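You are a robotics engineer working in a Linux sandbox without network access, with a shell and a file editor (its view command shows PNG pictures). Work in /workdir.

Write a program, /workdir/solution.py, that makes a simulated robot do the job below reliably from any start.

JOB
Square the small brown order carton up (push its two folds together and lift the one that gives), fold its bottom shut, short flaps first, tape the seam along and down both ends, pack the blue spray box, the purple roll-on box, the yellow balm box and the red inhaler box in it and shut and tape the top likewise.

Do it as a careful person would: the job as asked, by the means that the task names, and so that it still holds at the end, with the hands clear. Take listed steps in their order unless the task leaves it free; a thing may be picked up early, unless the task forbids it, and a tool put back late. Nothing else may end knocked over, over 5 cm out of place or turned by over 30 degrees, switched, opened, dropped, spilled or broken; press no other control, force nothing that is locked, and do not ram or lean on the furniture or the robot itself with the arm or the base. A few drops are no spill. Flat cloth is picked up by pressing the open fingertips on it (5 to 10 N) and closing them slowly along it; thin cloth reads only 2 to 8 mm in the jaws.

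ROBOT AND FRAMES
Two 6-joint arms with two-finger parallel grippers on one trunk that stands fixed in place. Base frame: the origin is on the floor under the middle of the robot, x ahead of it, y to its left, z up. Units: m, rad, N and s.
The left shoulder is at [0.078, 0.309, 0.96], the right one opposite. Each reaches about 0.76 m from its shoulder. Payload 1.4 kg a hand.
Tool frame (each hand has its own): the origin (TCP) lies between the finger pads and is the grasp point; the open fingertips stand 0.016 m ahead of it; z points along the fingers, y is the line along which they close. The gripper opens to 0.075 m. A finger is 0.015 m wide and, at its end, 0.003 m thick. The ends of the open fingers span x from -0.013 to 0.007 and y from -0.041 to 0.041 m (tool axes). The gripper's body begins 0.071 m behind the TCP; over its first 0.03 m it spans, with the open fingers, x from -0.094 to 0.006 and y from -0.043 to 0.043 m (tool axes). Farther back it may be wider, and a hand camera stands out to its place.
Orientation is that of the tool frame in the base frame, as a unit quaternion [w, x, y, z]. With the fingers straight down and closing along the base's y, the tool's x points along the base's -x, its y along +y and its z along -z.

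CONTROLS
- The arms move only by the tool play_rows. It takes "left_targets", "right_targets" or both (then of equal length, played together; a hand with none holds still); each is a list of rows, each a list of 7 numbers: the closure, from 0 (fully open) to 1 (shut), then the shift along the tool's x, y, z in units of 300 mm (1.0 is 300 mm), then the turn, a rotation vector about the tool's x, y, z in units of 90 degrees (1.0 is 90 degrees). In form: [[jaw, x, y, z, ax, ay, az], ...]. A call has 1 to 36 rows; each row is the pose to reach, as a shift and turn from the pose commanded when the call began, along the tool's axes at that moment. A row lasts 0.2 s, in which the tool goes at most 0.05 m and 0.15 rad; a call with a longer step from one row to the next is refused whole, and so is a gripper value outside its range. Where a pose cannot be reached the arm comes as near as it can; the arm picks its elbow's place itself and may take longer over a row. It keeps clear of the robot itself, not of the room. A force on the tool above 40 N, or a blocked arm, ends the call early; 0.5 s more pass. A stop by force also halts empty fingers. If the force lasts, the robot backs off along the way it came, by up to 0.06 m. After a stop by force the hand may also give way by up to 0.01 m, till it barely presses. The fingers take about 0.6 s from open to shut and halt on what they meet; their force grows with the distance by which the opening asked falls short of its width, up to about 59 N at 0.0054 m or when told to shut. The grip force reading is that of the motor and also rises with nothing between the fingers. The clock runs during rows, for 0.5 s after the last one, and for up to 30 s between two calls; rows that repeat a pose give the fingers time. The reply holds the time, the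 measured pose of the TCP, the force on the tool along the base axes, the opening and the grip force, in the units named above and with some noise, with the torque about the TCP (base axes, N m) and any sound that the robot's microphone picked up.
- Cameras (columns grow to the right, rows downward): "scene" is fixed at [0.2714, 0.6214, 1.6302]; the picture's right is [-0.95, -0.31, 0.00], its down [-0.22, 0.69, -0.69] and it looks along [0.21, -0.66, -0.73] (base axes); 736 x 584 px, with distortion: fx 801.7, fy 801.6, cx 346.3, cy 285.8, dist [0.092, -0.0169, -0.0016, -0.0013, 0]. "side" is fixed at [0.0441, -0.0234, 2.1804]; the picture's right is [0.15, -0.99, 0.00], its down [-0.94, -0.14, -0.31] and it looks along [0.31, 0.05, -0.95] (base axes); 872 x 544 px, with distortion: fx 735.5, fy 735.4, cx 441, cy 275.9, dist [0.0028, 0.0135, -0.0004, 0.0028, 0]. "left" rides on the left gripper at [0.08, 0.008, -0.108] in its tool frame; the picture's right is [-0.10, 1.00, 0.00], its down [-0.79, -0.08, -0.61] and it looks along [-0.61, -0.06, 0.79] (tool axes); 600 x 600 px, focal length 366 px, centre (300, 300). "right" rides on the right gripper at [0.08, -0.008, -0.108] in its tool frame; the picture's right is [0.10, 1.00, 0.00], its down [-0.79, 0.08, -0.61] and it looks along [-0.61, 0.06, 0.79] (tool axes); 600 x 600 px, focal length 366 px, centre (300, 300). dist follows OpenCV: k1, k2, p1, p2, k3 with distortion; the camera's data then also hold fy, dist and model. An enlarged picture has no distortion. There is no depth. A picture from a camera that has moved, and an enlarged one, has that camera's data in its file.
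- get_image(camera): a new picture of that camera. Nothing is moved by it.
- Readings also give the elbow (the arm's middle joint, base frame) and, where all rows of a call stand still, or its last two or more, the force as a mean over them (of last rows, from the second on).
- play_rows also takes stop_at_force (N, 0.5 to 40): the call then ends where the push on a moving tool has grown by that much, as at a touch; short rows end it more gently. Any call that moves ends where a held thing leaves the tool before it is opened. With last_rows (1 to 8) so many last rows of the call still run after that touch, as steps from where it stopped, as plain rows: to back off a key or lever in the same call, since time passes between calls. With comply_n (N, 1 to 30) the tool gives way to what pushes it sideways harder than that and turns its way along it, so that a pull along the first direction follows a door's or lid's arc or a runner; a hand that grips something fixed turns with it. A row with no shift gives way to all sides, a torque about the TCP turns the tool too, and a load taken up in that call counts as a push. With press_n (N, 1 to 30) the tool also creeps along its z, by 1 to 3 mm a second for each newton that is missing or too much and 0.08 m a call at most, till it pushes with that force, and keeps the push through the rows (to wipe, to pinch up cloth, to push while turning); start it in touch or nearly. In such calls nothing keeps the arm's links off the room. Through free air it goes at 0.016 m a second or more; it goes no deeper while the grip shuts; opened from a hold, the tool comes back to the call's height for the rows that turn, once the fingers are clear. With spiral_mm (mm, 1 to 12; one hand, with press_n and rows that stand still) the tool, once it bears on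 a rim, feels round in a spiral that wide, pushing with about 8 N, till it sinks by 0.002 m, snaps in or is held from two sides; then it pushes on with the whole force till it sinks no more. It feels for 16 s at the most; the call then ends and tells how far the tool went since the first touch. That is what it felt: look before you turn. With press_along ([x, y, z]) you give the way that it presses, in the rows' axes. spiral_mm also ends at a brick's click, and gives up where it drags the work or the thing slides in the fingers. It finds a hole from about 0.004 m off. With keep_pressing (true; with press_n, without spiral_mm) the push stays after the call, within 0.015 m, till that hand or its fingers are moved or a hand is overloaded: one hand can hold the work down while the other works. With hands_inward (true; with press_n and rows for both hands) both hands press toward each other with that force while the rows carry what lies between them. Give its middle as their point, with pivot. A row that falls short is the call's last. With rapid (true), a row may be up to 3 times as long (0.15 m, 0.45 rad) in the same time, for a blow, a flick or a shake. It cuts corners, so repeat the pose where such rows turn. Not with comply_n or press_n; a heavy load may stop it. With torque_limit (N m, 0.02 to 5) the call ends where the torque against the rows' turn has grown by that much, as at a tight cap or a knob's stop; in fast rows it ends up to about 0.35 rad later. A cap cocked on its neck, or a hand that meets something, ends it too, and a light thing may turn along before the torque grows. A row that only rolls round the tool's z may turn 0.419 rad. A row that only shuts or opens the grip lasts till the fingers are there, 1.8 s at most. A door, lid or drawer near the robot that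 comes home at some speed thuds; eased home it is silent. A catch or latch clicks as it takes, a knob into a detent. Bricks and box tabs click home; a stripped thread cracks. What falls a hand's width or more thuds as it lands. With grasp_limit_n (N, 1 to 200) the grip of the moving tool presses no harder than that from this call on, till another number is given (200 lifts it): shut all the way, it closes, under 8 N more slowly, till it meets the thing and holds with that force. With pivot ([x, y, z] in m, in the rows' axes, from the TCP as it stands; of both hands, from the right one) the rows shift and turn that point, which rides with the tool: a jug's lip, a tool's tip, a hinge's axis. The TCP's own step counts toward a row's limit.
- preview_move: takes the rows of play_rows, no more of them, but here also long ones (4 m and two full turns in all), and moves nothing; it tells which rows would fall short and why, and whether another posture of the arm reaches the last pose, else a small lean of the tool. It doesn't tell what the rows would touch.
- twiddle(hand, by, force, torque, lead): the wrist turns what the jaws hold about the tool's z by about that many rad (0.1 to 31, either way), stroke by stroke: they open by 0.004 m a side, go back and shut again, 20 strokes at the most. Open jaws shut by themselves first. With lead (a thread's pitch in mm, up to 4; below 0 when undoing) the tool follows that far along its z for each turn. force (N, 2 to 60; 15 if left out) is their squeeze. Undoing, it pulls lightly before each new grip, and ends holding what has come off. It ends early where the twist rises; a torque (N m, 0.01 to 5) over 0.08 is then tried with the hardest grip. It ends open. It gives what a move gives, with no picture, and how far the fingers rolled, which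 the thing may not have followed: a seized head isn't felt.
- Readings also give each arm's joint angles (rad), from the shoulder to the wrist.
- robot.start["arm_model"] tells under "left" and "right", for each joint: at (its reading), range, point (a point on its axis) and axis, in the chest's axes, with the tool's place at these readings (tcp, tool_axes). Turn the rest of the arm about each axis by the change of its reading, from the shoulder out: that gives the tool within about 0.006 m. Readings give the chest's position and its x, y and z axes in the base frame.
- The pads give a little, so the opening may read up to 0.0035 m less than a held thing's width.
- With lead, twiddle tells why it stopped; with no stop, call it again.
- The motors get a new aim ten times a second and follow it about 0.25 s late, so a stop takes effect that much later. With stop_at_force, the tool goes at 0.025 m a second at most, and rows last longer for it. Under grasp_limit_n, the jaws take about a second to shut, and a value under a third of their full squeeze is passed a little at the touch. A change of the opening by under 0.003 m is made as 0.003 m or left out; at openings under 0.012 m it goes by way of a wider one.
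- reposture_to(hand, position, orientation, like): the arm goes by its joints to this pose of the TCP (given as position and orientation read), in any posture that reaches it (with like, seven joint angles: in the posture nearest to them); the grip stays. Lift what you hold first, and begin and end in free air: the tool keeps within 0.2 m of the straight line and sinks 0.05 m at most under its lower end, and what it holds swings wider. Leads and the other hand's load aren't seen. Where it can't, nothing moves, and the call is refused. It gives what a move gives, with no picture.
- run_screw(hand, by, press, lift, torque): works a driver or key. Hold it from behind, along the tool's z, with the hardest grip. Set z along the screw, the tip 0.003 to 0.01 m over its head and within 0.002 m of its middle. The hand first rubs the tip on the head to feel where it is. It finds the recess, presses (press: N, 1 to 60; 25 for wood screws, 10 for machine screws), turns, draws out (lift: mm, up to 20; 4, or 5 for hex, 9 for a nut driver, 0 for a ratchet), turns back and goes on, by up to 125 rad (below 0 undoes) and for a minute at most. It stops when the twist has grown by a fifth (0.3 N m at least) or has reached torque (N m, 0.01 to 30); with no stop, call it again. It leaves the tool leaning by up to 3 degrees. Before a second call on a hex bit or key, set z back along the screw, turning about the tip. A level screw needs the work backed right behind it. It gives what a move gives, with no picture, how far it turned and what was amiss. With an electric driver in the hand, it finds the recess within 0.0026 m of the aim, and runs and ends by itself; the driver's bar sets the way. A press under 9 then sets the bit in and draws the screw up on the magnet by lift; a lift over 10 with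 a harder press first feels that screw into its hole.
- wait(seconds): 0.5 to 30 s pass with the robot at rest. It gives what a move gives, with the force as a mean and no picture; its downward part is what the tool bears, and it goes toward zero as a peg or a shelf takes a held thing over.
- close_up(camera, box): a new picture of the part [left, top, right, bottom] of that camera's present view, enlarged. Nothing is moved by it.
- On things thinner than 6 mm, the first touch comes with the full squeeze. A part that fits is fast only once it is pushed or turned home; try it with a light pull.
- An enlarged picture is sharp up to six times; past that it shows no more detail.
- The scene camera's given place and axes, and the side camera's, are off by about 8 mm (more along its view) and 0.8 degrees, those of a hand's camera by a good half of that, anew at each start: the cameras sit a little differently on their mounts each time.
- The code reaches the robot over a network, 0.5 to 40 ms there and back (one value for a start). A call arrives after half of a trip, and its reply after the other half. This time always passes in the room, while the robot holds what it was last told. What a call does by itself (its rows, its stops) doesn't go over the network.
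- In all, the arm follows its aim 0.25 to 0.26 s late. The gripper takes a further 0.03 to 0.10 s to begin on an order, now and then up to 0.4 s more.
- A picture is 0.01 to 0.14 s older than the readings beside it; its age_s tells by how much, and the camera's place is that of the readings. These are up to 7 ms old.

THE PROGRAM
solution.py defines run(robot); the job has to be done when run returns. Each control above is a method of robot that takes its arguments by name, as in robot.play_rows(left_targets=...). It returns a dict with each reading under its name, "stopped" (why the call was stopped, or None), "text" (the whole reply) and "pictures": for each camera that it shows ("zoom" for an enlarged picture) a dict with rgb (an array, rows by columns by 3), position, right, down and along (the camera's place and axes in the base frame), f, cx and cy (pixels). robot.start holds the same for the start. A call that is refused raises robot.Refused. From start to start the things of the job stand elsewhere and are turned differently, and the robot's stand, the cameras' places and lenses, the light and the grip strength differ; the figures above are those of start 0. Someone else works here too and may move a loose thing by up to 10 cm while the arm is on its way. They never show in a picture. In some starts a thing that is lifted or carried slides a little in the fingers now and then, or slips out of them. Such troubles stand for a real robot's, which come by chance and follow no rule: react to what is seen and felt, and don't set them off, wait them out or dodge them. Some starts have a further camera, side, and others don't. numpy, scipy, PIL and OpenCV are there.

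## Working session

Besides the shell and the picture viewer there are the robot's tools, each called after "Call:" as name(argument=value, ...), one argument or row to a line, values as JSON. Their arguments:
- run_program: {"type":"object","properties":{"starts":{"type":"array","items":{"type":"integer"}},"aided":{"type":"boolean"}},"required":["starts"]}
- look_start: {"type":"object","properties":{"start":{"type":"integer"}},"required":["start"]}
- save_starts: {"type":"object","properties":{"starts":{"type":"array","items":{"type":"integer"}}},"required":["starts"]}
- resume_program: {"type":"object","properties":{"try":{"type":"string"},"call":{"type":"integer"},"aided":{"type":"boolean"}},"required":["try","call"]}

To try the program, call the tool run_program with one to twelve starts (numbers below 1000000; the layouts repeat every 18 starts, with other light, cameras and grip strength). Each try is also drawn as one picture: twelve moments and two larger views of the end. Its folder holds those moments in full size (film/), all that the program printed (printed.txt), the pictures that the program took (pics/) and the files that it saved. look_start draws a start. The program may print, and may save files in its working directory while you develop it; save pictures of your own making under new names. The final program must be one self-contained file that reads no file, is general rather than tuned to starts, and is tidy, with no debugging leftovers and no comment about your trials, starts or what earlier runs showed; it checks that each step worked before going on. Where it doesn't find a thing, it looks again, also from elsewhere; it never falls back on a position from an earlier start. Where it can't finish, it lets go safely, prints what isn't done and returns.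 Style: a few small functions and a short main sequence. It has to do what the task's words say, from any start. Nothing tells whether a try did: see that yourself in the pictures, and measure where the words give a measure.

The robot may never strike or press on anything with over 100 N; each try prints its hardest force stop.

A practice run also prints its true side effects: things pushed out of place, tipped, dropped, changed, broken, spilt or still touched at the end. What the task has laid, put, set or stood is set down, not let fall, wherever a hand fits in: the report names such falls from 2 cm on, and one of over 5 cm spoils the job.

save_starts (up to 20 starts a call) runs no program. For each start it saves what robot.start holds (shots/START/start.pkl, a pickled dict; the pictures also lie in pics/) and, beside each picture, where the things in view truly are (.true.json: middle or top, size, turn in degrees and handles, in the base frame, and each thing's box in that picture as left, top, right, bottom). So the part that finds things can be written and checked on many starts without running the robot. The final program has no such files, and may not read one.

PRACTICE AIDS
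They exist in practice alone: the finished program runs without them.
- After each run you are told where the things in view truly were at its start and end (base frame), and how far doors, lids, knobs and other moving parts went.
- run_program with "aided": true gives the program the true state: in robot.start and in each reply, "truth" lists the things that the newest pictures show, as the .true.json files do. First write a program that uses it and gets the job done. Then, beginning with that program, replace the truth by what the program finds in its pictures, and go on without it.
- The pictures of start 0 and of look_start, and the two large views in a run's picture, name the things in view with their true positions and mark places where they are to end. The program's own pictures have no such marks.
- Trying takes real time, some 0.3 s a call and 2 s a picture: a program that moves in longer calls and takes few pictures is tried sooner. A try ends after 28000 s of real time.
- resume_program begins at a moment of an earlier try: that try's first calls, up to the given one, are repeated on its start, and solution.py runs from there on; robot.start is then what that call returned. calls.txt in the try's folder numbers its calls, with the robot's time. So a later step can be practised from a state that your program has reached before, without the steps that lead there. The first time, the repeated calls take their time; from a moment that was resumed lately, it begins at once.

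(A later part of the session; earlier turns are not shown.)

```bash
cd /workdir; cat src/p1*.py src/p2*.py
```

```text
"""Erects an order carton, tapes its bottom, packs four boxes and tapes its top.

Lengths are in metres, forces in newtons, joint angles in radians and all other angles in
degrees. A pose is a 4 x 4 matrix in the base frame. A shape is a set of blocks, given as
(poses, half sizes).
"""
import functools
import itertools

import cv2
import numpy as np
from scipy.optimize import least_squares
from scipy.spatial.transform import Rotation

X, Y, Z = np.eye(3)
TABLE = 0.74


class Trouble(Exception):
    """A step did not work."""


def check(condition, complaint):
    if not condition:
        raise Trouble(complaint)


# ---------------------------------------------------------------------------- geometry

def unit(v):
    return np.asarray(v, float) / np.linalg.norm(v)


def wrap(angle, period=360):
    return (angle + period / 2) % period - period / 2


def way(heading):
    return np.stack([np.cos(np.radians(heading)), np.sin(np.radians(heading)), 0 * heading], -1)


def heading_of(v):
    return np.degrees(np.arctan2(v[1], v[0]))


def rotation(vector):
    return cv2.Rodrigues(np.asarray(vector, float))[0]


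def rotation_vector(R):
    return Rotation.from_matrix(R[:3, :3]).as_rotvec()


def turn(axis, angle):
    return rotation(unit(axis) * np.radians(angle))


def pose(position, R=np.eye(3)):
    T = np.eye(4)
    T[:3, :3], T[:3, 3] = R, position
    return T


def inverse(T):
    return pose(-T[:3, :3].T @ T[:3, 3], T[:3, :3].T)


def at(T, points):
    return np.asarray(points, float) @ T[:3, :3].T + T[:3, 3]


def shifted(T, shift):
    return pose(T[:3, 3] + shift, T[:3, :3])


def turned(T, axis, angle, about):
    R = turn(axis, angle)
    return pose(about + R @ (T[:3, 3] - about), R @ T[:3, :3])


def nudged(T, x):
    """T shifted by x[:3] and turned by the rotation vector x[3:], in the outer frame's axes."""
    return pose(T[:3, 3] + x[:3], rotation(x[3:6]) @ T[:3, :3])


def difference(A, B):
    """The nudge that leads from A to B."""
    return np.r_[B[:3, 3] - A[:3, 3], rotation_vector(B[:3, :3] @ A[:3, :3].T)]


def steps_between(A, B, length, angle):
    d = difference(A, B)
    return max(np.linalg.norm(d[:3]) / length, np.degrees(np.linalg.norm(d[3:])) / angle)


def line(A, B, count):
    d = difference(A, B)
    return [nudged(A, d * (k + 1) / count) for k in range(count)]


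def pointing(z, y):
    """The rotation whose z axis is z and whose y axis is nearest to y."""
    z = unit(z)
    y = unit(y - z * (y @ z))
    return np.column_stack([np.cross(y, z), y, z])


def facing(heading, pitch, roll=0):
    """A tool that points along heading, pitch below level, with its camera underneath."""
    return turn(Z, heading) @ turn(Y, 90 + pitch) @ turn(Z, roll)


def blocks(*parts):
    """A shape from (pose, size) pairs."""
    return np.array([T for T, _ in parts]), np.array([size for _, size in parts], float) / 2


def moved(shape, T):
    return T @ shape[0], shape[1]


def joined(shapes):
    return tuple(np.concatenate(part) for part in zip(*shapes))


def within(shape, points):
    """Points in the frame of each block."""
    offsets = np.asarray(points)[..., None, :] - shape[0][:, :3, 3]
    return sum(offsets[..., k, None] * shape[0][:, k, :3] for k in range(3))


def gap_to_shape(balls, shape):
    beyond = np.abs(within(shape, balls[..., :3])) - shape[1]
    distance = np.linalg.norm(np.maximum(beyond, 0), axis=-1) + np.minimum(beyond.max(-1), 0)
    return (distance.min(-1) - balls[..., 3]).min(-1)


def gap_to_balls(balls, others):
    a, b = balls[..., :3], others[..., :3]
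    squares = (a * a).sum(-1)[..., None] + (b * b).sum(-1)[..., None, :] - 2 * a @ b.swapaxes(-1, -2)
    return (np.sqrt(np.maximum(squares, 0)) - balls[..., 3:] - others[..., None, :, 3]).min((-1, -2))


def chain(first, last, count):
    """A row of balls, each as x, y, z, radius."""
    return np.linspace(first, last, count)


# ---------------------------------------------------------------------------- the arms

JOINT_LOW = np.array([-2.583, -1.536, 0.035, -1.536, 0.035, -2.059])
JOINT_HIGH = np.array([3.019, 2.059, 3.054, 1.536, 3.106, 2.059])
STIFFNESS = np.array([80, 80, 80, 10, 10, 10])
FRICTION = np.array([0.006, 0.020, 0.017, 0.013, 0.013, 0.013])    # angle by which a joint trails
DROOP = np.array([0, 0.002, 0.004, 0, 0, 0])
BACKLASH = np.radians([0.09, 0.09, 0.03, 0.17, 0.22, 0.25])
UPPER_ARM, FOREARM, WRIST = 0.264, np.array([0.245, 0, 0.06]), 0.0741
FLANGE_TO_TOOL = pose([0.1662, 0, -0.044], turn(Y, 90))
OPEN = 0.075
TIP = 0.016 * Z
TRUNK = blocks((pose([0.02, 0, 0.82]), (0.3, 0.92, 0.11)), (pose([-0.03, 0, 1.3]), (0.08, 0.08, 1)),
               (pose([0.06, 0.3, 0.92]), (0.11, 0.11, 0.11)),
               (pose([0.06, -0.3, 0.92]), (0.11, 0.11, 0.11)))
LINK_BALLS = (chain([0, 0, 0.12, 0.042], [0, 0, UPPER_ARM, 0.042], 4),
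              chain([0.03, 0, 0.05, 0.04], [0.23, 0, 0.06, 0.034], 7),
              np.array([[0, 0, 0, 0.04], [0.05, 0, 0.03, 0.04], [0.074, 0, 0.07, 0.038]]),
              chain([-0.015, 0, 0, 0.038], [0.015, 0, 0, 0.038], 2))


def hand_balls(opening):
    balls = [chain([-0.044, 0, -0.11, 0.035], [-0.044, 0, -0.14, 0.035], 2),
             chain([0, 0, -0.112, 0.015], [0.06, 0, -0.112, 0.013], 4), [[0.082, 0, -0.112, 0.02]]]
    for side in (-1, 1):
        near, far = side * (opening / 2 + 0.002), side * (opening / 2 + 0.012)
        balls += [chain([0, near, 0.012, 0.005], [-0.006, far, -0.055, 0.013], 6),
                  chain([-0.016, near, -0.003, 0.006], [-0.082, far, -0.06, 0.013], 5),
                  chain([-0.075, side * 0.028, -0.086, 0.021], [-0.012, side * 0.028, -0.086, 0.021], 3)]
    return np.concatenate(balls)


def tip_at(point, R, offset=TIP):
    """The tool pose that puts the fingertips, or another point of the tool, at point."""
    return pose(point - R @ offset, R)


def hinge(axis, angle, offset):
    T = np.zeros(np.shape(angle) + (4, 4))
    i, j = (axis + 1) % 3, (axis + 2) % 3
    T[..., axis, axis] = T[..., 3, 3] = 1
    T[..., i, i] = T[..., j, j] = np.cos(angle)
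    T[..., j, i], T[..., i, j] = np.sin(angle), -np.sin(angle)
    T[..., :3, 3] = offset
    return T


class Arm:
    """An arm's geometry, calibration and present orders. Joints and poses are the true ones."""

    def __init__(self, bot, name):
        self.bot, self.name = bot, name
        self.side = 1 if name == 'right' else -1
        self.shoulder = np.array([0.06, -0.3 * self.side, 0.96])
        self.opening, self.cargo, self.offsets = OPEN, np.zeros((0, 4)), np.zeros(6)
        self.weight = self.push = (np.zeros(3), TIP)
        self.restart()
        self.lens = inverse(self.command) @ View(bot.readings['pictures'][name]).stated
        self.calibrate(np.zeros(18))

    def calibrate(self, errors):
        """Errors of the six joints, of the arm's foot and of the camera's mount."""
        self.aim, self.offsets = self.aim + errors[:6] - self.offsets, errors[:6]
        self.foot = nudged(pose(self.shoulder), errors[6:12]) @ pose(-self.shoulder)
        self.mount = nudged(self.lens, errors[12:])

    def restart(self):
        """Takes the place where the arm is as the one it was told."""
        position, (w, x, y, z) = self.reading('position'), self.reading('orientation')
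        self.command = pose(position, Rotation.from_quat([x, y, z, w]).as_matrix())
        self.lead, self.trim = np.zeros(6), np.zeros(6)
        self.aim = self.joints

    def reading(self, what):
        return np.array(self.bot.readings[self.name + '_' + what])

    @property
    def encoders(self):
        return np.delete(self.reading('joint angles'), 2) - BACKLASH * self.lead / FRICTION

    @property
    def joints(self):
        return self.encoders + self.offsets

    @property
    def place(self):
        return self.tool(self.joints)

    @property
    def goal(self):
        return self.tool(self.aim)

    def links(self, q):
        q = np.moveaxis(np.asarray(q), -1, 0)
        upper = hinge(2, self.side * q[0], self.shoulder) @ hinge(1, q[1], 0.02 * X)
        fore = upper @ hinge(1, q[2] - np.pi / 2, UPPER_ARM * Z)
        wrist = fore @ hinge(1, q[3], FOREARM)
        flange = wrist @ hinge(2, self.side * (np.pi / 2 - q[4]), WRIST * X)
        return upper, fore, wrist, flange, flange @ hinge(0, self.side * q[5], 0) @ FLANGE_TO_TOOL

    def tool(self, q):
        return self.foot @ self.links(q)[-1]

    def solve(self, T):
        """The joints for one pose or many, and how far they are from their limits."""
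        F = inverse(self.foot) @ np.asarray(T) @ inverse(FLANGE_TO_TOOL)
        x, y, z = np.moveaxis(F[..., :3, 3] - self.shoulder, -1, 0)
        azimuth = np.arctan2(y, x)
        M = hinge(2, -azimuth, 0) @ F
        pitch, roll = np.arctan2(-M[..., 2, 0], M[..., 0, 0]), np.arctan2(-M[..., 1, 2], M[..., 1, 1])
        out, up = np.hypot(x, y) - 0.02 - WRIST * np.cos(pitch), z + WRIST * np.sin(pitch)
        a, b, span = UPPER_ARM, np.linalg.norm(FOREARM), np.hypot(out, up)
        bend = np.arccos(np.clip((span ** 2 - a * a - b * b) / (2 * a * b), -1, 1))
        lift = np.arctan2(out, up) - np.arctan2(b * np.sin(bend), a + b * np.cos(bend))
        elbow = bend + np.arctan2(FOREARM[2], FOREARM[0])
        q = np.stack([self.side * azimuth, lift, elbow, wrap(pitch - lift - elbow + np.pi / 2, 2 * np.pi),
                      np.pi / 2 - self.side * np.arcsin(np.clip(M[..., 1, 0], -1, 1)), self.side * roll], -1)
        room = np.minimum(q - self.offsets - JOINT_LOW, JOINT_HIGH - q + self.offsets).min(-1)
        return q, np.minimum(room, (a + b - span - 0.003) * 10)

    def jacobian(self, q):
        T = self.tool(q + np.r_[np.zeros((1, 6)), 1e-5 * np.eye(6)])
        spin = T[1:, :3, :3] @ T[0, :3, :3].T
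        return np.c_[T[1:, :3, 3] - T[0, :3, 3], spin[:, [2, 0, 1], [1, 2, 0]]].T / 1e-5

    def balls(self, q, opening=None):
        hand = np.r_[hand_balls(self.opening if opening is None else opening), self.cargo]
        parts = [np.concatenate([local[:, :3] @ F[..., :3, :3].swapaxes(-1, -2) + F[..., None, :3, 3],
                                 np.broadcast_to(local[:, 3:], F.shape[:-2] + (len(local), 1))], -1)
                 for local, F in zip(LINK_BALLS + (hand,), self.foot @ np.array(self.links(q)))]
        return np.concatenate(parts, -2)

    def clearance(self, q, ignore=(), opening=None, alone=False, touch=None):
        """The gap to the nearest thing not named in ignore; the fingers' ends may meet the shape touch."""
        balls = self.balls(q, opening)
        shapes = [shape for name, shape in self.bot.obstacles.items() if name not in ignore]
        gap = gap_to_shape(balls, joined(shapes + [TRUNK]))
        upper_arm = np.stack([balls[..., 0, :] + k * (balls[..., 1, :] - balls[..., 0, :]) for k in range(-2, 3)], -2)
        gap = np.minimum(gap, gap_to_balls(balls[..., 16:, :], upper_arm) - 0.025)
        if touch is not None:
            gap = np.minimum(gap, gap_to_shape(balls[..., balls.reshape(-1, *balls.shape[-2:])[0, :, 3] > 0.009, :], touch))
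        other = self.bot.left if self.side > 0 else self.bot.right
        return gap if alone else np.minimum(gap, gap_to_balls(balls, other.balls(other.aim)))

    def rate(self, options, alone=True, **how):
        """For each series of poses its least gap, or a tenth of its joints' room; 0.02 is plenty."""
        q, room = self.solve(options)
        scores = np.minimum(room.min(1) / 10, 0.02)
        good = np.flatnonzero(scores > 0)
        for part in np.array_split(good, len(good) // 100 + 1) if len(good) else ():
            scores[part] = np.minimum(scores[part], self.clearance(q[part], alone=alone, **how).min(1))
        return scores

    def choose(self, options, costs=0, **how):
        """The series of poses that has enough room and costs least."""
        options = np.array(options)
        scores = self.rate(options, **how)
        best = (np.minimum(scores, 0.012) - costs - (scores < 0)).argmax()
        check(scores[best] >= 0, 'the %s arm has no room for its work' % self.name)
        return options[best]

    def raised(self, T, height):
        """T lifted, and leaned outward as far as the wrist needs it."""
        T = shifted(T, height * Z)
        axis = np.cross(T[:3, 3] - self.shoulder, Z)
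        options = np.array([turned(T, axis, angle, T[:3, 3]) for angle in range(0, 45, 2)])
        return options[np.minimum(self.solve(options)[1], 0.06).argmax()]

    def order(self, q):
        """The pose to command for the joints q, with friction and loads allowed for."""
        self.lead = np.clip(self.lead + 4 * (q - self.aim), -FRICTION, FRICTION)
        self.aim, R = q, self.tool(q)[:3, :3]
        wrench = sum(np.r_[force, np.cross(R @ point, force)] for force, point in (self.weight, self.push))
        told = (q - self.offsets + self.lead * (1 + BACKLASH / FRICTION) - DROOP + self.trim
                + self.jacobian(q).T @ wrench / STIFFNESS)
        told[2] = max(told[2], 0.32)
        return self.links(np.clip(told, JOINT_LOW + 0.005, JOINT_HIGH - 0.005))[-1]

    def correct(self, ignore=()):
        """Adds what the arm is short of its goal to its orders, except along the given ways."""
        J = self.jacobian(self.aim)
        miss = J @ (self.aim - self.joints)
        for direction in ignore:
            miss[:3] -= (miss[:3] @ direction) * direction
        short = np.linalg.solve(J, miss)
        short[np.abs(short) < 0.002] = 0
        back = short * self.lead < 0
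        self.trim += np.where(back, 0.4, 0.8) * short
        self.trim *= min(1, 0.05 / max(np.linalg.norm(J[:3] @ self.trim), 1e-9))
        self.lead = np.where(back, np.sign(short) * FRICTION * 0.8, self.lead)
        return np.linalg.norm(miss[:3])

    def move(self, *poses, **how):
        self.bot.move({self: poses}, **how)

    def move_by(self, shift, **how):
        self.move(shifted(self.goal, shift), **how)

    def settle(self, **how):
        self.bot.settle(self, **how)

    def press(self, force, *poses, point=TIP, **how):
        """Builds up a push on point of the tool, while it goes through the poses."""
        self.bot.move({self: poses}, pushes={self: (force, point)}, **how)

    def set_jaws(self, opening, **how):
        self.opening = opening
        self.bot.send({self: [self.command]}, **how)

    def travel(self, T, opening=None, ignore=()):
        """Goes to T by a way round all known things."""
        goal, room = self.solve(T)
        check(room > -0.01, 'the %s arm cannot reach a pose' % self.name)
        self.opening = self.opening if opening is None else opening
        self.trim, self.push = np.zeros(6), (np.zeros(3), TIP)
        orders = []
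        for q in route(lambda q: self.clearance(q, ignore), self.aim, goal):
            count = int(np.abs(q - self.aim).max() / 0.1) + 1
            orders += [self.order(step) for step in np.linspace(self.aim, q, count + 1)[1:]]
        self.bot.send({self: orders})


def route(clearance, start, goal, margin=0.025):
    """Waypoints in joint space from start to goal, by way of up to two random postures."""
    ends = np.array([start, goal])
    tight = clearance(ends) - 0.003

    def free(a, b):
        q = np.linspace(a, b, int(np.abs(b - a).max() / 0.04) + 2)
        needed = (tight + 0.06 * np.abs(q[:, None] - ends).max(-1)).min(-1)
        return (clearance(q) > np.minimum(needed, margin)).all()

    def length(*path):
        return np.linalg.norm(np.diff([start, *path, goal], axis=0) * [2, 2, 2, 1, 1, 0.5], axis=1).sum()

    if free(start, goal):
        return [goal]
    random = np.random.default_rng(0)
    for spread in (0.15, 0.25, 0.35, 0.5, 0.5, 0.7):
        vias = start + random.uniform(-0.2, 1.2, (80, 1)).clip(0, 1) * (goal - start)
        vias = np.clip(vias + random.normal(0, spread, vias.shape), JOINT_LOW + 0.15, JOINT_HIGH - 0.15)
        vias = sorted(vias[(clearance(vias) > margin) & (vias[:, 2] > 0.5)], key=length)
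        firsts, lasts = [], []
        for q in vias:
            ways = free(start, q), free(q, goal)
            if all(ways):
                return [q, goal]
            firsts += [q] * int(ways[0])
            lasts += [q] * int(ways[1])
        for a, b in sorted(itertools.product(firsts, lasts), key=lambda pair: length(*pair))[:60]:
            if free(a, b):
                return [a, b, goal]
    raise Trouble('there is no free way for an arm')


class Bot:
    """Both arms, the cameras and what is known of the things around."""

    def __init__(self, robot):
        self.robot, self.readings = robot, robot.start
        self.arms = self.left, self.right = Arm(self, 'left'), Arm(self, 'right')
        self.obstacles, self.places, self.heard = {}, {}, []
        self.fixed = {name: View(picture) for name, picture in robot.start['pictures'].items()
                      if name not in ('left', 'right')}
        self.tints, self.flat = {}, {}

    def send(self, orders, **options):
        """Plays commanded poses, given as equally long lists by arm."""
        paths = {arm: [arm.command] for arm in orders}
        for poses in zip(*orders.values()):
            count = int(max(steps_between(paths[arm][-1], T, 0.048, 8.3) for arm, T in zip(orders, poses))) + 1
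            for arm, T in zip(orders, poses):
                paths[arm] += line(paths[arm][-1], T, count)
        for first in range(1, len(next(iter(paths.values()))), 36):
            rows = {}
            for arm, path in paths.items():
                local = inverse(arm.command) @ np.array(path[first:first + 36])
                rows[arm.name + '_targets'] = [
                    [1 - arm.opening / OPEN] + (T[:3, 3] / 0.3).tolist()
                    + (rotation_vector(T) / (np.pi / 2)).tolist() for T in local]
                arm.command = path[first:first + 36][-1]
            self.take(self.robot.play_rows(**rows, **options), orders)

    def take(self, reply, arms=()):
        self.readings = reply
        self.heard += [text for text in reply['text'].splitlines() if text.startswith('heard')]
        if reply['stopped'] or 'out of reach' in reply['text']:
            for arm in arms:
                arm.push = (np.zeros(3), TIP)
                arm.restart()
            raise Trouble('a move ended early: %s' % (reply['stopped'] or 'out of reach'))

    def wait(self, seconds):
        self.take(self.robot.wait(seconds=seconds))

    def move(self, paths, step=0.025, angle=6, pushes=None, opening=None):
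        """Moves hands together in straight lines through their poses; pushes grow on the way."""
        legs = max(1, *map(len, paths.values()))
        stops = {arm: ([arm.goal, *poses] + [(arm.goal, *poses)[-1]] * legs)[:legs + 1]
                 for arm, poses in paths.items()}
        counts = [int(max(steps_between(T[k], T[k + 1], step, angle) for T in stops.values())) + (3 if pushes else 1)
                  for k in range(legs)]
        plans = {arm: arm.solve(sum((line(T[k], T[k + 1], counts[k]) for k in range(legs)), []))
                 for arm, T in stops.items()}
        for arm, (_, room) in plans.items():
            check(room.min() > -0.04, 'the %s arm cannot follow a path' % arm.name)
        orders = {}
        for arm, (joints, _) in plans.items():
            force, point = (pushes or {}).get(arm, arm.push)
            arm.opening = arm.opening if opening is None else opening
            orders[arm] = []
            for q, present in zip(joints, np.linspace(arm.push[0], force, len(joints) + 1)[1:]):
                arm.push = (present, point)
                orders[arm].append(arm.order(q))
        self.send(orders)

    def settle(self, *arms, ignore=(), rounds=3, tolerance=0.0015):
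        for _ in range(rounds):
            before = [(arm.lead, arm.trim.copy()) for arm in arms]
            if max([arm.correct(ignore) for arm in arms]) < tolerance:
                for arm, (lead, trim) in zip(arms, before):
                    arm.lead, arm.trim = lead, trim
                return
            self.send({arm: [arm.order(arm.aim)] for arm in arms})

    def look(self, arm):
        picture = self.robot.get_image(camera=arm.name)['pictures'][arm.name]
        return self.view(picture, arm.name, arm.place @ arm.mount)

    def look_fixed(self, target=None, radius=0.2):
        """Views of the fixed cameras, enlarged around target if there is one."""
        views = []
        for name, whole in self.fixed.items():
            if target is None:
                picture = self.robot.get_image(camera=name)['pictures'][name]
            else:
                size = np.array(whole.rgb.shape[1::-1])
                reach = radius * whole.focus[0] / np.linalg.norm(whole.place[:3, 3] - target)
                half = size / 2 * np.clip(2 * reach / size[1], 1 / 6, 0.99)
                middle = np.clip(whole.project(target), half, size - half)
                box = np.r_[middle - half, middle + half].astype(int).tolist()
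                picture = self.robot.close_up(camera=name, box=box)['pictures']['zoom']
            views.append(self.view(picture, name, whole.place @ inverse(whole.stated) @ View(picture).stated))
        return views

    def view(self, picture, camera, place):
        blockers = np.concatenate([arm.balls(arm.joints)[:-len(arm.cargo) or None] for arm in self.arms])
        return View(picture, camera, place, blockers, self.tints.get(camera, 1))
```

```bash
cd /workdir; cat src/p3*.py src/p4*.py
```

```text
# ---------------------------------------------------------------------------- seeing

# hue, half width of hue, least and most saturation, least brightness
COLOURS = {'brown': (32, 11, 0.24, 0.68, 0.12), 'orange': (31, 10, 0.53, 2, 0.2),
           'green': (140, 45, 0.13, 0.5, 0.1), 'white': (0, 200, -1, 0.17, 0.55),
           'blue': (217, 18, 0.3, 2, 0.15), 'purple': (272, 22, 0.25, 2, 0.12),
           'yellow': (53, 9, 0.42, 2, 0.2), 'red': (3, 13, 0.42, 2, 0.15), 'dark': (0, 200, -1, 0.2, -1)}


def ramp(value, low, high):
    return np.clip((value - low) / (high - low), 0, 1)


class View:
    """A picture, the true place of its camera and the balls of the arms that hide things in it."""

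    def __init__(self, picture, camera=None, place=None, blockers=np.zeros((0, 4)), tint=1):
        axes = np.column_stack([picture['right'], picture['down'], picture['along']])
        self.stated = pose(picture['position'], Rotation.from_matrix(axes).as_matrix())
        self.camera, self.place = camera, self.stated if place is None else place
        self.focus = np.array([picture['f'], picture.get('fy', picture['f'])])
        self.centre = np.array([picture['cx'], picture['cy']]) - 0.5
        self.distortion = picture.get('dist', np.zeros(5))
        self.rgb = cv2.GaussianBlur((picture['rgb'] / tint).astype(np.float32), (0, 0), 0.7)
        self.blockers = np.c_[at(inverse(self.place), blockers[:, :3]), blockers[:, 3]]
        self.masks = {}

    def project(self, points, place=None):
        """Pixels of points; those that the camera cannot see land far outside the picture."""
        local = at(inverse(self.place if place is None else place), points)
        x, y = np.moveaxis(local[..., :2] / np.maximum(local[..., 2:], 1e-3), -1, 0)
        r = x * x + y * y
        k1, k2, p1, p2, k3 = self.distortion
        gain = np.where(r < 1.5, 1 + r * (k1 + r * (k2 + r * k3)), 10)
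        return np.stack([x * gain + 2 * p1 * x * y + p2 * (r + 2 * x * x),
                         y * gain + 2 * p2 * x * y + p1 * (r + 2 * y * y)], -1) * self.focus + self.centre

    def shows(self, points, border=5):
        pixels = self.project(points)
        inside = ((pixels > border) & (pixels < np.array(self.rgb.shape[1::-1]) - border)).all(-1)
        local = at(inverse(self.place), points)
        distance = np.linalg.norm(local, axis=-1, keepdims=True)
        centres, radii = self.blockers[:, :3], self.blockers[:, 3]
        along = local / distance @ centres.T
        hidden = ((centres ** 2).sum(1) - along ** 2 < radii ** 2) & (along > 0.05) & (along < distance)
        return inside & (local[..., 2] > 0.03) & ~hidden.any(-1)

    def mask(self, *colours):
        """How much each pixel has one of the colours, from 0 to 1."""
        if colours not in self.masks:
            hue, saturation, value = cv2.split(cv2.cvtColor(self.rgb / 255, cv2.COLOR_RGB2HSV))
            self.masks[colours] = np.max([
                ramp(np.abs(wrap(hue - middle)), width + 2, width - 2) * ramp(value, dim - 0.03, dim + 0.03)
                * ramp(saturation, low - 0.03, low + 0.03) * ramp(saturation, high + 0.03, high - 0.03)
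                * (value < 0.3 if name == 'dark' else 1)
                for name in colours for middle, width, low, high, dim in [COLOURS[name]]], 0).astype(np.float32)
        return self.masks[colours]

    def sample(self, image, pixels):
        grid = pixels.reshape(len(pixels), -1, 2).astype(np.float32)
        found = cv2.remap(image, grid[..., 0], grid[..., 1], cv2.INTER_LINEAR, borderMode=cv2.BORDER_REPLICATE)
        return found.reshape(pixels.shape[:-1] + image.shape[2:])

    def share(self, points, *colours):
        """The mean of a mask over those points that are in view, and how many they are."""
        points = points[self.shows(points)]
        return (self.sample(self.mask(*colours), self.project(points)).mean() if len(points) else 0), len(points)


def edge_points(halves, spacing):
    """Points along the edges of blocks: the block, the place in it and the edge's axis."""
    found = []
    for k, half in enumerate(halves):
        for axis, signs in itertools.product(range(3), itertools.product((-1, 1), repeat=2)):
            count = int(2 * half[axis] / spacing)
            if count > 1:
                points = np.tile(np.insert(signs, axis, 0) * half, (count, 1))
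                points[:, axis] = np.linspace(-1, 1, count) * (half[axis] - spacing * 0.7)
                found.append(np.c_[np.full(count, k), points, np.full(count, axis)])
    found = np.concatenate(found)
    return found[:, 0].astype(int), found[:, 1:4], found[:, 4].astype(int)


def on_blocks(shape, block, local):
    return shape[0][block, :3, 3] + np.einsum('nij,nj->ni', shape[0][block, :3, :3], local)


def first_hit(shape, origin, rays):
    """Where each ray first meets the shape, in lengths of the ray; infinite where it misses."""
    start = within(shape, origin)
    along = within(shape, origin + rays) - start + 1e-12
    a, b = (-shape[1] - start) / along, (shape[1] - start) / along
    near, far = np.minimum(a, b).max(-1), np.maximum(a, b).min(-1)
    return np.where((near < far) & (far > 0), near, np.inf).min(-1)


def outline(shape, view, place, others=None, spacing=0.006):
    """Points on a shape's silhouette: block, place in it, pixel and outward normal in the picture."""
    block, local, axis = edge_points(shape[1], spacing)
    points, eye = on_blocks(shape, block, local), place[:3, 3]
    keep = view.shows(at(view.place @ inverse(place), points))
    block, local, axis, points = block[keep], local[keep], axis[keep], points[keep]
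    rays = points - eye
    normals = np.cross(shape[0][block, :3, axis], rays)
    normals /= np.linalg.norm(normals, axis=1, keepdims=True) + 1e-12
    normals *= np.sign(((points - shape[0][block, :3, 3]) * normals).sum(1, keepdims=True))
    pixel = np.linalg.norm(rays, axis=1, keepdims=True) / view.focus[0]
    keep = np.isinf(first_hit(shape, eye, rays + 0.0002 * normals))
    keep &= np.isinf(first_hit(shape, eye, rays + 3 * pixel * normals))
    if others is not None:
        keep &= first_hit(others, eye, rays) > 1
    outward = normals[keep] @ place[:3, :2]
    outward /= np.linalg.norm(outward, axis=1, keepdims=True) + 1e-12
    return block[keep], local[keep], view.project(points[keep], place), outward


def seek_edges(view, pixels, outward, reach, colours):
    """How far out from each pixel the colours end, to a fraction of a pixel; NaN where they do not."""
    if not len(pixels):
        return np.zeros(0)
    span = np.arange(-reach - 4, reach + 4.1, 0.5)
    grid = pixels[:, None] + span[:, None] * outward[:, None]
    sums = np.cumsum(view.sample(view.mask(*colours), grid), 1)
    inner, rows = np.arange(8, len(span) - 8), np.arange(len(pixels))
    drop = (2 * sums[:, inner] - sums[:, inner - 7] - sums[:, inner + 7]) / 7
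    best = (drop * (1 - 0.4 * np.abs(span[inner]) / reach)).argmax(1)
    window = view.sample(view.rgb, grid[rows[:, None], inner[best][:, None] + np.arange(-7, 8)])
    inside, outside = window[:, :3].mean(1), window[:, -3:].mean(1)
    contrast = inside - outside - 0.8 * (inside - outside).mean(1, keepdims=True)
    blend = np.einsum('nkc,nc->nk', window - outside[:, None], contrast)
    blend /= ((inside - outside) * contrast).sum(1, keepdims=True) + 1e-6
    gripper = (outside.max(1) < 75) & (np.ptp(outside, axis=1) < 0.17 * outside.max(1) + 3)
    offset = span[inner[best]] - 3.75 + np.clip(blend, -0.1, 1.1).sum(1) / 2
    return np.where((drop[rows, best] > 0.6) & ~gripper, offset, np.nan)


class Fit:
    """Fits a model, which gives a shape for its parameters, to silhouettes in views.

    Each view may be nudged too, by about slack. The parameters stay within about spread of
    guess. Afterwards quality is the share of the silhouette that lies on an edge.
    """

    def __init__(self, model, guess, spread, views, colours, reach=0.02, others=None,
                 slack=(0.001, 0.003), spacing=0.006):
        self.model, self.views, self.size = model, views, len(guess)
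        start = np.r_[guess, np.zeros(6 * len(views))]
        scale = np.r_[spread, np.tile(np.repeat(slack, 3), len(views))]
        middle = model(start[:self.size])[0][:, :3, 3].mean(0)
        self.pixel = [np.linalg.norm(view.place[:3, 3] - middle) / view.focus[0] for view in views]
        x = start.copy()
        for width in [reach * 0.6 ** k for k in range(12) if reach * 0.6 ** k > 0.003] + [0.002, 0.002]:
            total, precision = self.match(x, width, colours, others, spacing)
            for _ in range(3):
                misses, J = self.linearised(x, scale)
                weights = 1 / (1 + (2 * misses / precision) ** 2) / precision ** 2
                normal = J.T @ (J * weights[:, None]) + np.eye(len(x))
                x = x - scale * np.linalg.solve(normal, J.T @ (weights * misses) + (x - start) / scale)
        self.x, self.places = x[:self.size], self.unpack(x)[1]
        self.covariance = np.linalg.inv(normal) * np.outer(scale, scale)
        self.doubt = np.sqrt(np.diag(self.covariance))[:self.size]
        self.support = int((np.abs(misses) < precision).sum())
        self.quality = self.support / max(total, 1)

    def unpack(self, x):
        nudges = x[self.size:].reshape(-1, 6)
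        return self.model(x[:self.size]), [nudged(view.place, n) for view, n in zip(self.views, nudges)]

    def match(self, x, width, colours, others, spacing):
        shape, places = self.unpack(x)
        self.edges, total, precision = [], 0, []
        for view, place, pixel in zip(self.views, places, self.pixel):
            block, local, pixels, outward = outline(shape, view, place, others, spacing)
            reach = int(np.clip(width / pixel, 3, 70))
            offset = seek_edges(view, pixels, outward, reach, colours)
            ok = ~np.isnan(offset)
            self.edges.append((block[ok], local[ok], (pixels + offset[:, None] * outward)[ok], outward[ok]))
            total, precision = total + len(ok), precision + [reach / 2] * ok.sum()
        return total, np.array(precision)

    def misses(self, shape, k, place):
        block, local, pixels, outward = self.edges[k]
        return ((self.views[k].project(on_blocks(shape, block, local), place) - pixels) * outward).sum(1)

    def linearised(self, x, scale):
        shape, places = self.unpack(x)
        steps = 1e-3 * np.diag(scale)
        shapes = [self.model((x + step)[:self.size]) for step in steps[:self.size]]
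        misses, parts = [], []
        for k, place in enumerate(places):
            misses.append(self.misses(shape, k, place))
            parts.append(np.zeros((len(misses[k]), len(x))))
            for j, other in enumerate(shapes):
                parts[k][:, j] = self.misses(other, k, place) - misses[k]
            first = self.size + 6 * k
            for j in range(first, first + 6):
                parts[k][:, j] = self.misses(shape, k, nudged(place, steps[j, first:first + 6])) - misses[k]
        return np.concatenate(misses), np.concatenate(parts) / 1e-3


class Map:
    """A grid over the workplace, on which views are laid together."""

    CELL = 0.005

    def __init__(self, middle=(0.42, -0.1), radius=(0.52, 0.85)):
        x, y = (np.arange(m - r, m + r, self.CELL) for m, r in zip(middle, radius))
        self.points = np.stack(np.meshgrid(x, y, [0.0], indexing='ij'), -1)[:, :, 0]

    def colour(self, views, colours, heights):
        """The mean of a mask over all views and heights that see each cell; 0 where none does."""
        total = seen = 0
        for view, height in itertools.product(views, heights):
            points = self.points + (TABLE + height) * Z
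            shown = view.shows(points[::2, ::2]).repeat(2, 0).repeat(2, 1)[:len(points), :points.shape[1]]
            total = total + shown * view.sample(view.mask(*colours), view.project(points))
            seen = seen + shown
        return total / (seen + 0.3)

    def cover(self, values, size, heading):
        """The mean of values over a rectangle, for each place of its middle."""
        count = int(np.hypot(*size[:2]) / 2 / self.CELL) + 1
        cells = (np.indices((2 * count + 1,) * 2).transpose(1, 2, 0) - count) * self.CELL
        beyond = np.abs(cells @ turn(Z, heading)[:2, :2]) - np.array(size[:2]) / 2
        kernel = ramp(beyond.max(-1), self.CELL / 2, -self.CELL / 2)
        return cv2.filter2D(values.astype(np.float32), -1, kernel / kernel.sum(), borderType=cv2.BORDER_CONSTANT)

    def search(self, values, size, headings=range(-90, 90, 6)):
        """The rectangle that covers the highest values: their mean and its x, y and heading."""
        scores = np.array([self.cover(values, size, heading) for heading in headings])
        k, i, j = np.unravel_index(scores.argmax(), scores.shape)
        return scores[k, i, j], np.r_[self.points[i, j, :2], headings[k]]


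def locate(views, colours, size, grid=None, headings=range(-90, 90, 6)):
    """Roughly where a block of this colour and size stands on the table."""
    grid = grid or Map()
    heights = size[2] * (np.array([0.2, 0.5, 0.9]) if size[2] > 0.02 else np.ones(1))
    values = grid.colour(views, colours, heights) - grid.colour(views, ('green',), heights)
    return grid.search(values, size, headings)


# ---------------------------------------------------------------------------- the things

LONG, WIDE, CARD, FLAP, SLOT = 0.2, 0.15, 0.0035, 0.076, 0.003
LONG_WALL, SHORT_WALL = 0.106, 0.098
FLAT_CARTON = (LONG + WIDE, LONG_WALL + 2 * FLAP, 0.009)
CARD_COLOUR = np.array([1.23, 1.03, 0.74])
BOX = np.array([0.128, 0.035, 0.082])
BOXES = ('blue', 'purple', 'yellow', 'red')
LEAFLET, LEAFLET_LEAN = (0.193, 0.42, 0.267), 30
ROLL, ROLLER = np.array([0.037, 0.0085, 0]), np.array([0.1415, -0.0505, 0])
HANDLE = np.array([-0.0885, -0.017, -0.002])
GUN_LEVEL = 0.029


def on_table(spot, height=0):
    """The pose for x, y and heading."""
    return pose([spot[0], spot[1], TABLE + height], turn(Z, spot[2]))


def spot_of(T):
    return np.r_[T[:2, 3], heading_of(T[:3, 0])]


def carton_shape(T, fold=90, upper=(0, 0, 0, 0), lower=(0, 0, 0, 0)):
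    """Walls and flaps round T's z axis, in the order -y, +x, +y, -x; the long walls lie along x."""
    sides, parts = (LONG * X, WIDE * way(fold)), []
    for k, sign in enumerate((1, 1, -1, -1)):
        width, height = (WIDE, SHORT_WALL) if k % 2 else (LONG, LONG_WALL)
        along = sign * sides[k % 2] / width
        out = np.array([along[1], -along[0], 0])
        middle = sides[1 - k % 2] * (sign if k % 2 else -sign) / 2 + out * CARD / 2
        parts.append((pose(middle, np.column_stack([along, Z, out])), (width, height, CARD)))
        for end, angle in ((1, np.radians(upper[k])), (-1, np.radians(lower[k]))):
            free, face = end * Z * np.cos(angle) - out * np.sin(angle), end * out * np.cos(angle) + Z * np.sin(angle)
            parts.append((pose(middle + (end * Z * height + free * FLAP) / 2, np.column_stack([along, free, face])),
                          (width - 2 * SLOT, FLAP, CARD)))
    return moved(blocks(*parts), T)


def lying_pose(spot, fold):
    """The carton on its front wall, with its bottom flaps to the right of the heading."""
    return on_table(spot, CARD + WIDE * way(fold)[1] / 2) @ pose(0, turn(X, 90))


def lying_carton(spot, fold=2):
    return carton_shape(lying_pose(spot, fold), fold)


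def box_size(flat):
    return BOX[[0, 2, 1]] if flat else BOX


def box_shape(spot, flat):
    return block_on_table(spot, box_size(flat))


def leaflet_shape(spot):
    depth, width, height = LEAFLET
    slope = turn(Y, LEAFLET_LEAN - 90)
    length = height / slope[2, 0]
    return blocks((on_table(spot) @ pose(-depth / 2 * X, slope) @ pose(length / 2 * X), (length, width, 0.002)))


def block_on_table(spot, size):
    return blocks((on_table(spot, size[2] / 2), size))


def gun_shape(T):
    """The tape roll and the handle."""
    roll = [(pose(ROLL, turn(Z, angle)), (0.1075, 0.0142, 0.05)) for angle in range(0, 180, 15)]
    return moved(blocks(*roll, (pose(HANDLE), (0.13, 0.021, 0.033))), T)


def gun_bulk(T):
    return moved(blocks((pose(ROLL), (0.11, 0.11, 0.058)), (pose(HANDLE), (0.13, 0.025, 0.036)),
                        (pose([0.12, -0.035, 0]), (0.07, 0.06, 0.058))), T)


# ---------------------------------------------------------------------------- getting bearings

def rest_pose(arm):
    return pose([0.18, -0.55 * arm.side, 1.05], facing(-65 * arm.side, 72))


def rest(*arms):
    for arm in arms:
        arm.travel(rest_pose(arm))


def viewpoints(arm, target, distances=(0.25, 0.4), slopes=(35, 85), margin=0.04):
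    """Free postures from which the hand's camera sees target above the fingers."""
    random, count = np.random.default_rng(len(arm.bot.obstacles)), 1500
    angles = random.uniform([0, 90 + slopes[0], 0], [360, 90 + slopes[1], 360], (count, 3))
    cameras = np.tile(np.eye(4), (count, 1, 1))
    cameras[:, :3, :3] = Rotation.from_euler('ZYZ', angles, degrees=True).as_matrix()
    cameras[:, :3, 3] = target - cameras[:, :3, 2] * random.uniform(*distances, (count, 1))
    q, room = arm.solve(cameras @ pose(0, turn(X, -13)) @ inverse(arm.mount))
    q = q[room > 0.1]
    return q[arm.clearance(q) > margin] if len(q) else q


def look_at(arm, target, unlike=None, **limits):
    """Takes a picture of target from the nearest good posture, on another side than unlike."""
    postures = viewpoints(arm, target, **limits)
    check(len(postures), 'the %s arm has no place to look from' % arm.name)
    cost = np.linalg.norm((postures - arm.aim) * [2, 2, 2, 1, 1, 0.7], axis=1)
    if unlike is not None:
        eyes = (arm.tool(postures) @ arm.mount)[:, :3, 3]
        cost -= 15 * np.linalg.norm(eyes - unlike.place[:3, 3], axis=1).clip(0, 0.2)
    arm.travel(arm.tool(postures[cost.argmin()]))
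    return arm.bot.look(arm)


def varied(postures, start, count):
    """Some postures that differ much from each other, in an order that is quick to go through."""
    chosen, tour = [postures[np.abs(postures - start).max(1).argmin()]], [start]
    while len(chosen) < count:
        nearest = np.linalg.norm((postures[:, None] - chosen) * [2, 1.5, 1.5, 1, 1, 0.7], axis=2).min(1)
        chosen.append(postures[nearest.argmax()])
    while chosen:
        tour.append(chosen.pop(np.abs(np.array(chosen) - tour[-1]).max(1).argmin()))
    return tour[1:]


def adjust(bot, sightings, spot):
    """Calibrates both arms from where their cameras were seen to be; gives the carton's spot."""
    spread = np.r_[np.tile(np.repeat([0.012, 0.04, 0.006, 0.01, 0.003, 0.005], 3), 2), 0.03, 0.03, 3]

    def misses(x):
        errors = x * spread
        bot.left.calibrate(errors[:18])
        bot.right.calibrate(errors[18:36])
        change, found = on_table(spot + errors[36:]) @ inverse(on_table(spot)), [x]
        for arm, encoders, place, weights in sightings:
            miss = weights @ difference(arm.tool(encoders + arm.offsets) @ arm.mount, change @ place)
            found.append(miss / (1 + miss @ miss / 50) ** 0.25)
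        return np.concatenate(found)

    x = least_squares(misses, np.zeros(len(spread)), max_nfev=5).x
    misses(x)
    return spot + (x * spread)[36:]


def balance_colours(bot, view, spot):
    """Learns a camera's colour cast from the card."""
    patch = np.random.default_rng(0).uniform(-0.1, 0.1, (200, 3)) * [1, 1, 0]
    points = at(on_table(spot, 0.009), patch)
    colour = np.median(view.sample(view.rgb, view.project(points[view.shows(points)])), axis=0)
    tint = colour / CARD_COLOUR
    bot.tints[view.camera] = bot.tints.get(view.camera, 1) * np.clip(tint / tint.mean(), 0.85, 1.15)


def find_flat_carton(views, slack):
    score, spot = locate(views, ('brown',), FLAT_CARTON)
    check(score > 0.4, 'the flat carton is not in sight')
    spot[2] = wrap(spot[2] + 90, 180) - 90
    return Fit(lying_carton, spot, [0.01, 0.01, 3], views, ('brown',), 0.03, slack=slack).x


def put_flat_carton(bot, spot):
    bot.places['carton'], bot.obstacles['carton'] = spot, block_on_table(spot, FLAT_CARTON)


def calibrate_fixed(bot, old, new, spot):
    """Corrects a fixed camera's place; one that sees too little of the carton is not used."""
    shape, whole = lying_carton(spot), bot.fixed[new.camera]
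    fit = Fit(lambda _: shape, [], [], [new], ('brown',), 0.035, slack=(0.01, 0.014))
    if fit.support < 90:
        del bot.fixed[new.camera]
        return
    old.place = new.place = fit.places[0]
    earlier = Fit(lambda _: shape, [], [], [old], ('brown',), 0.002, slack=(1e-4, 1e-4))
    check(earlier.support > 0.7 * fit.support, 'the carton was moved meanwhile')
    whole.place = new.place @ inverse(new.stated) @ whole.stated
    balance_colours(bot, new, spot)


def calibrate(bot):
    """Looks at the flat carton from many postures to learn the errors of arms and cameras."""
    bot.obstacles = {'unknown': blocks((pose([0.5, 0, TABLE]), (1, 2, 0.2)), (pose([0.8, 0, 1]), (0.45, 2, 0.6)))}
    rest(*bot.arms)
    first = spot = find_flat_carton(bot.look_fixed(), (0.008, 0.014))
    middle, shape = np.r_[spot[:2], TABLE], lying_carton(spot)
    before, sightings, views = bot.look_fixed(middle, 0.25), [], []
    for arm in bot.arms:
        for k, q in enumerate(varied(viewpoints(arm, middle, (0.27, 0.42)), arm.aim, 8)):
            arm.travel(arm.tool(q))
            view = bot.look(arm)
            view.place = on_table(first) @ inverse(on_table(spot)) @ view.place
            known = sum(seen[0] is arm for seen in sightings) > 1
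            fit = Fit(lambda _: shape, [], [], [view], ('brown',), 0.025 if known else 0.07, slack=(0.02, 0.06))
            if fit.quality > 0.5 and fit.support > 60:
                noise = fit.covariance * 0.1 + np.diag(np.repeat([0.0005, 0.0012], 3) ** 2)
                sightings.append((arm, arm.encoders, fit.places[0], np.linalg.cholesky(np.linalg.inv(noise)).T))
                spot = adjust(bot, sightings, first)
                views.append(view)
                view.place = fit.places[0]
        check(sum(seen[0] is arm for seen in sightings) > 4, 'the %s camera saw too little of the carton' % arm.name)
        balance_colours(bot, views[-1], first)
        rest(arm)
    for old, new in zip(before, bot.look_fixed(middle, 0.25)):
        calibrate_fixed(bot, old, new, spot)
    put_flat_carton(bot, spot)


def find_table(bot, views):
    """The table's frame has its origin in the middle of the front edge and x pointing inward."""
    grid = Map()
    green = cv2.morphologyEx(np.uint8(grid.colour(views, ('green',), [0]) > 0.45), cv2.MORPH_OPEN, np.ones((5, 5)))
    _, labels, stats, _ = cv2.connectedComponentsWithStats(green)
    cells = grid.points[(stats[labels, cv2.CC_STAT_AREA] > 400) & (green > 0)][:, :2]
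    check(len(cells) > 2000, 'the table is not in sight')
    middle, size, angle = cv2.minAreaRect(np.float32(cells * 1000))
    heading, size = wrap(angle + 90 * (size[0] > size[1]), 180), np.sort(size) / 1000 + grid.CELL
    centre = on_table([middle[0] / 1000, middle[1] / 1000, heading])
    bot.table, bot.table_size = centre @ pose(-size[0] / 2 * X), size
    bot.obstacles['table'] = blocks((centre @ pose(-0.1 * Z), (size[0] + 0.01, 2.5, 0.2)))
    inside = (np.abs(at(inverse(centre), grid.points)[..., :2]) < size / 2).all(-1)
    card = grid.colour(views, ('white',), [0]) - 3 * grid.colour(views, ('green',), [0])
    _, spot = grid.search(card * inside, LEAFLET, [heading])
    bot.places['leaflet'] = Fit(leaflet_shape, spot, [0.02, 0.02, 3], views, ('white',), 0.03).x
    bot.obstacles['leaflet'] = joined([leaflet_shape(bot.places['leaflet']),
                                       block_on_table(bot.places['leaflet'], LEAFLET[:2] + (0.02,))])
    bot.obstacles['wall'] = blocks((bot.table @ pose((size[0] + 0.1) * X), (0.2, 2.5, 2)))


def others_than(bot, *names):
    return joined([shape for name, shape in bot.obstacles.items() if name not in names + ('table', 'wall', 'unknown')])


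def find_gun(bot, views, near=None):
    grid = Map() if near is None else Map(near[:2], (0.3, 0.3))
    roll = grid.cover(grid.colour(views, ('orange', 'red'), [0.01, 0.03, 0.05]), (0.09, 0.09), 0)
    roll = np.minimum(roll, 3 * grid.cover(grid.colour(views, ('orange',), [0.01, 0.03, 0.05]), (0.09, 0.09), 0))
    check(roll.max() > 0.35, 'the tape gun is not in sight')
    middle = grid.points.reshape(-1, 3)[roll.argmax()]
    spots = [np.r_[(middle - turn(Z, heading) @ ROLL)[:2], heading] for heading in range(-180, 180, 4)]
    handle = HANDLE + np.linspace(-0.06, 0.06, 13)[:, None] * X
    spot = max(spots, key=lambda s: sum(np.prod(view.share(at(on_table(s, GUN_LEVEL), handle), 'red')) for view in views))
    fit = Fit(lambda s: gun_shape(on_table(s, GUN_LEVEL)), spot, [0.02, 0.02, 10], views, ('orange', 'red'), 0.015)
    check(fit.support > 30, 'the tape gun is not clearly seen')
    bot.places['gun'], bot.obstacles['gun'] = fit.x, gun_bulk(on_table(fit.x, GUN_LEVEL))
    return fit


def find_box(bot, colour, views, near=None):
    """Finds a box, standing or flat, in the views."""
    grid, fits = Map() if near is None else Map(near[:2], (0.2, 0.2)), {}
    for flat in (False, True):
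        score, spot = locate(views, (colour,), box_size(flat), grid)
        if score > 0.2:
            fits[flat] = Fit(lambda s: box_shape(s, flat), spot, [0.02, 0.02, 15], views, (colour, 'white'), 0.018,
                             others_than(bot, colour))
    check(fits, 'the %s box is not in sight' % colour)
    flat = max(fits, key=lambda key: fits[key].quality)
    check(fits[flat].quality > 0.35 and fits[flat].support > 25, 'the %s box is not clearly seen' % colour)
    put_box(bot, colour, fits[flat].x, flat)
    return fits


def put_box(bot, colour, spot, flat):
    bot.places[colour], bot.flat[colour], bot.obstacles[colour] = spot, flat, box_shape(spot, flat)


def track_box(bot, colour, *arms):
    """Looks at a box where it should be, and farther afield if it is not there."""
    spot, flat = bot.places[colour], bot.flat[colour]
    middle = on_table(spot, 0.03)[:3, 3]
    views = [bot.look(arm) for arm in arms] + bot.look_fixed(middle)
    fit = Fit(lambda s: box_shape(s, flat), spot, [0.01, 0.01, 8], views, (colour, 'white'), 0.012,
              others_than(bot, colour))
    if fit.quality > 0.55 and fit.support > 40 and (fit.doubt < [0.002, 0.002, 2]).all():
        return put_box(bot, colour, fit.x, flat)
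    arm = arms[0] if arms else min(bot.arms, key=lambda a: np.linalg.norm(a.shoulder - middle))
    bot.obstacles['unknown'] = block_on_table(spot, (0.3, 0.3, 0.085))
    try:
        views.append(look_at(arm, middle, distances=(0.25, 0.45), slopes=(40, 85)))
        views.append(look_at(arm, middle, views[-1], distances=(0.25, 0.45), slopes=(30, 85)))
    finally:
        del bot.obstacles['unknown']
    find_box(bot, colour, views)


def survey(bot):
    """Finds the table, the leaflet, the tape gun and the boxes."""
    carton, views = on_table(bot.places['carton']), bot.look_fixed()
    for arm in bot.arms:
        target = np.r_[0.9 * bot.places['carton'][0], carton[1, 3] - 0.33 * arm.side, TABLE]
        views.append(look_at(arm, target, distances=(0.33, 0.45), slopes=(50, 85)))
        views.append(look_at(arm, target, views[-1], distances=(0.33, 0.45), slopes=(45, 85)))
        rest(arm)
    find_table(bot, views)
    find_gun(bot, views)
    for colour in BOXES * 2:
        find_box(bot, colour, views, bot.places.get(colour))
    del bot.obstacles['unknown']
```

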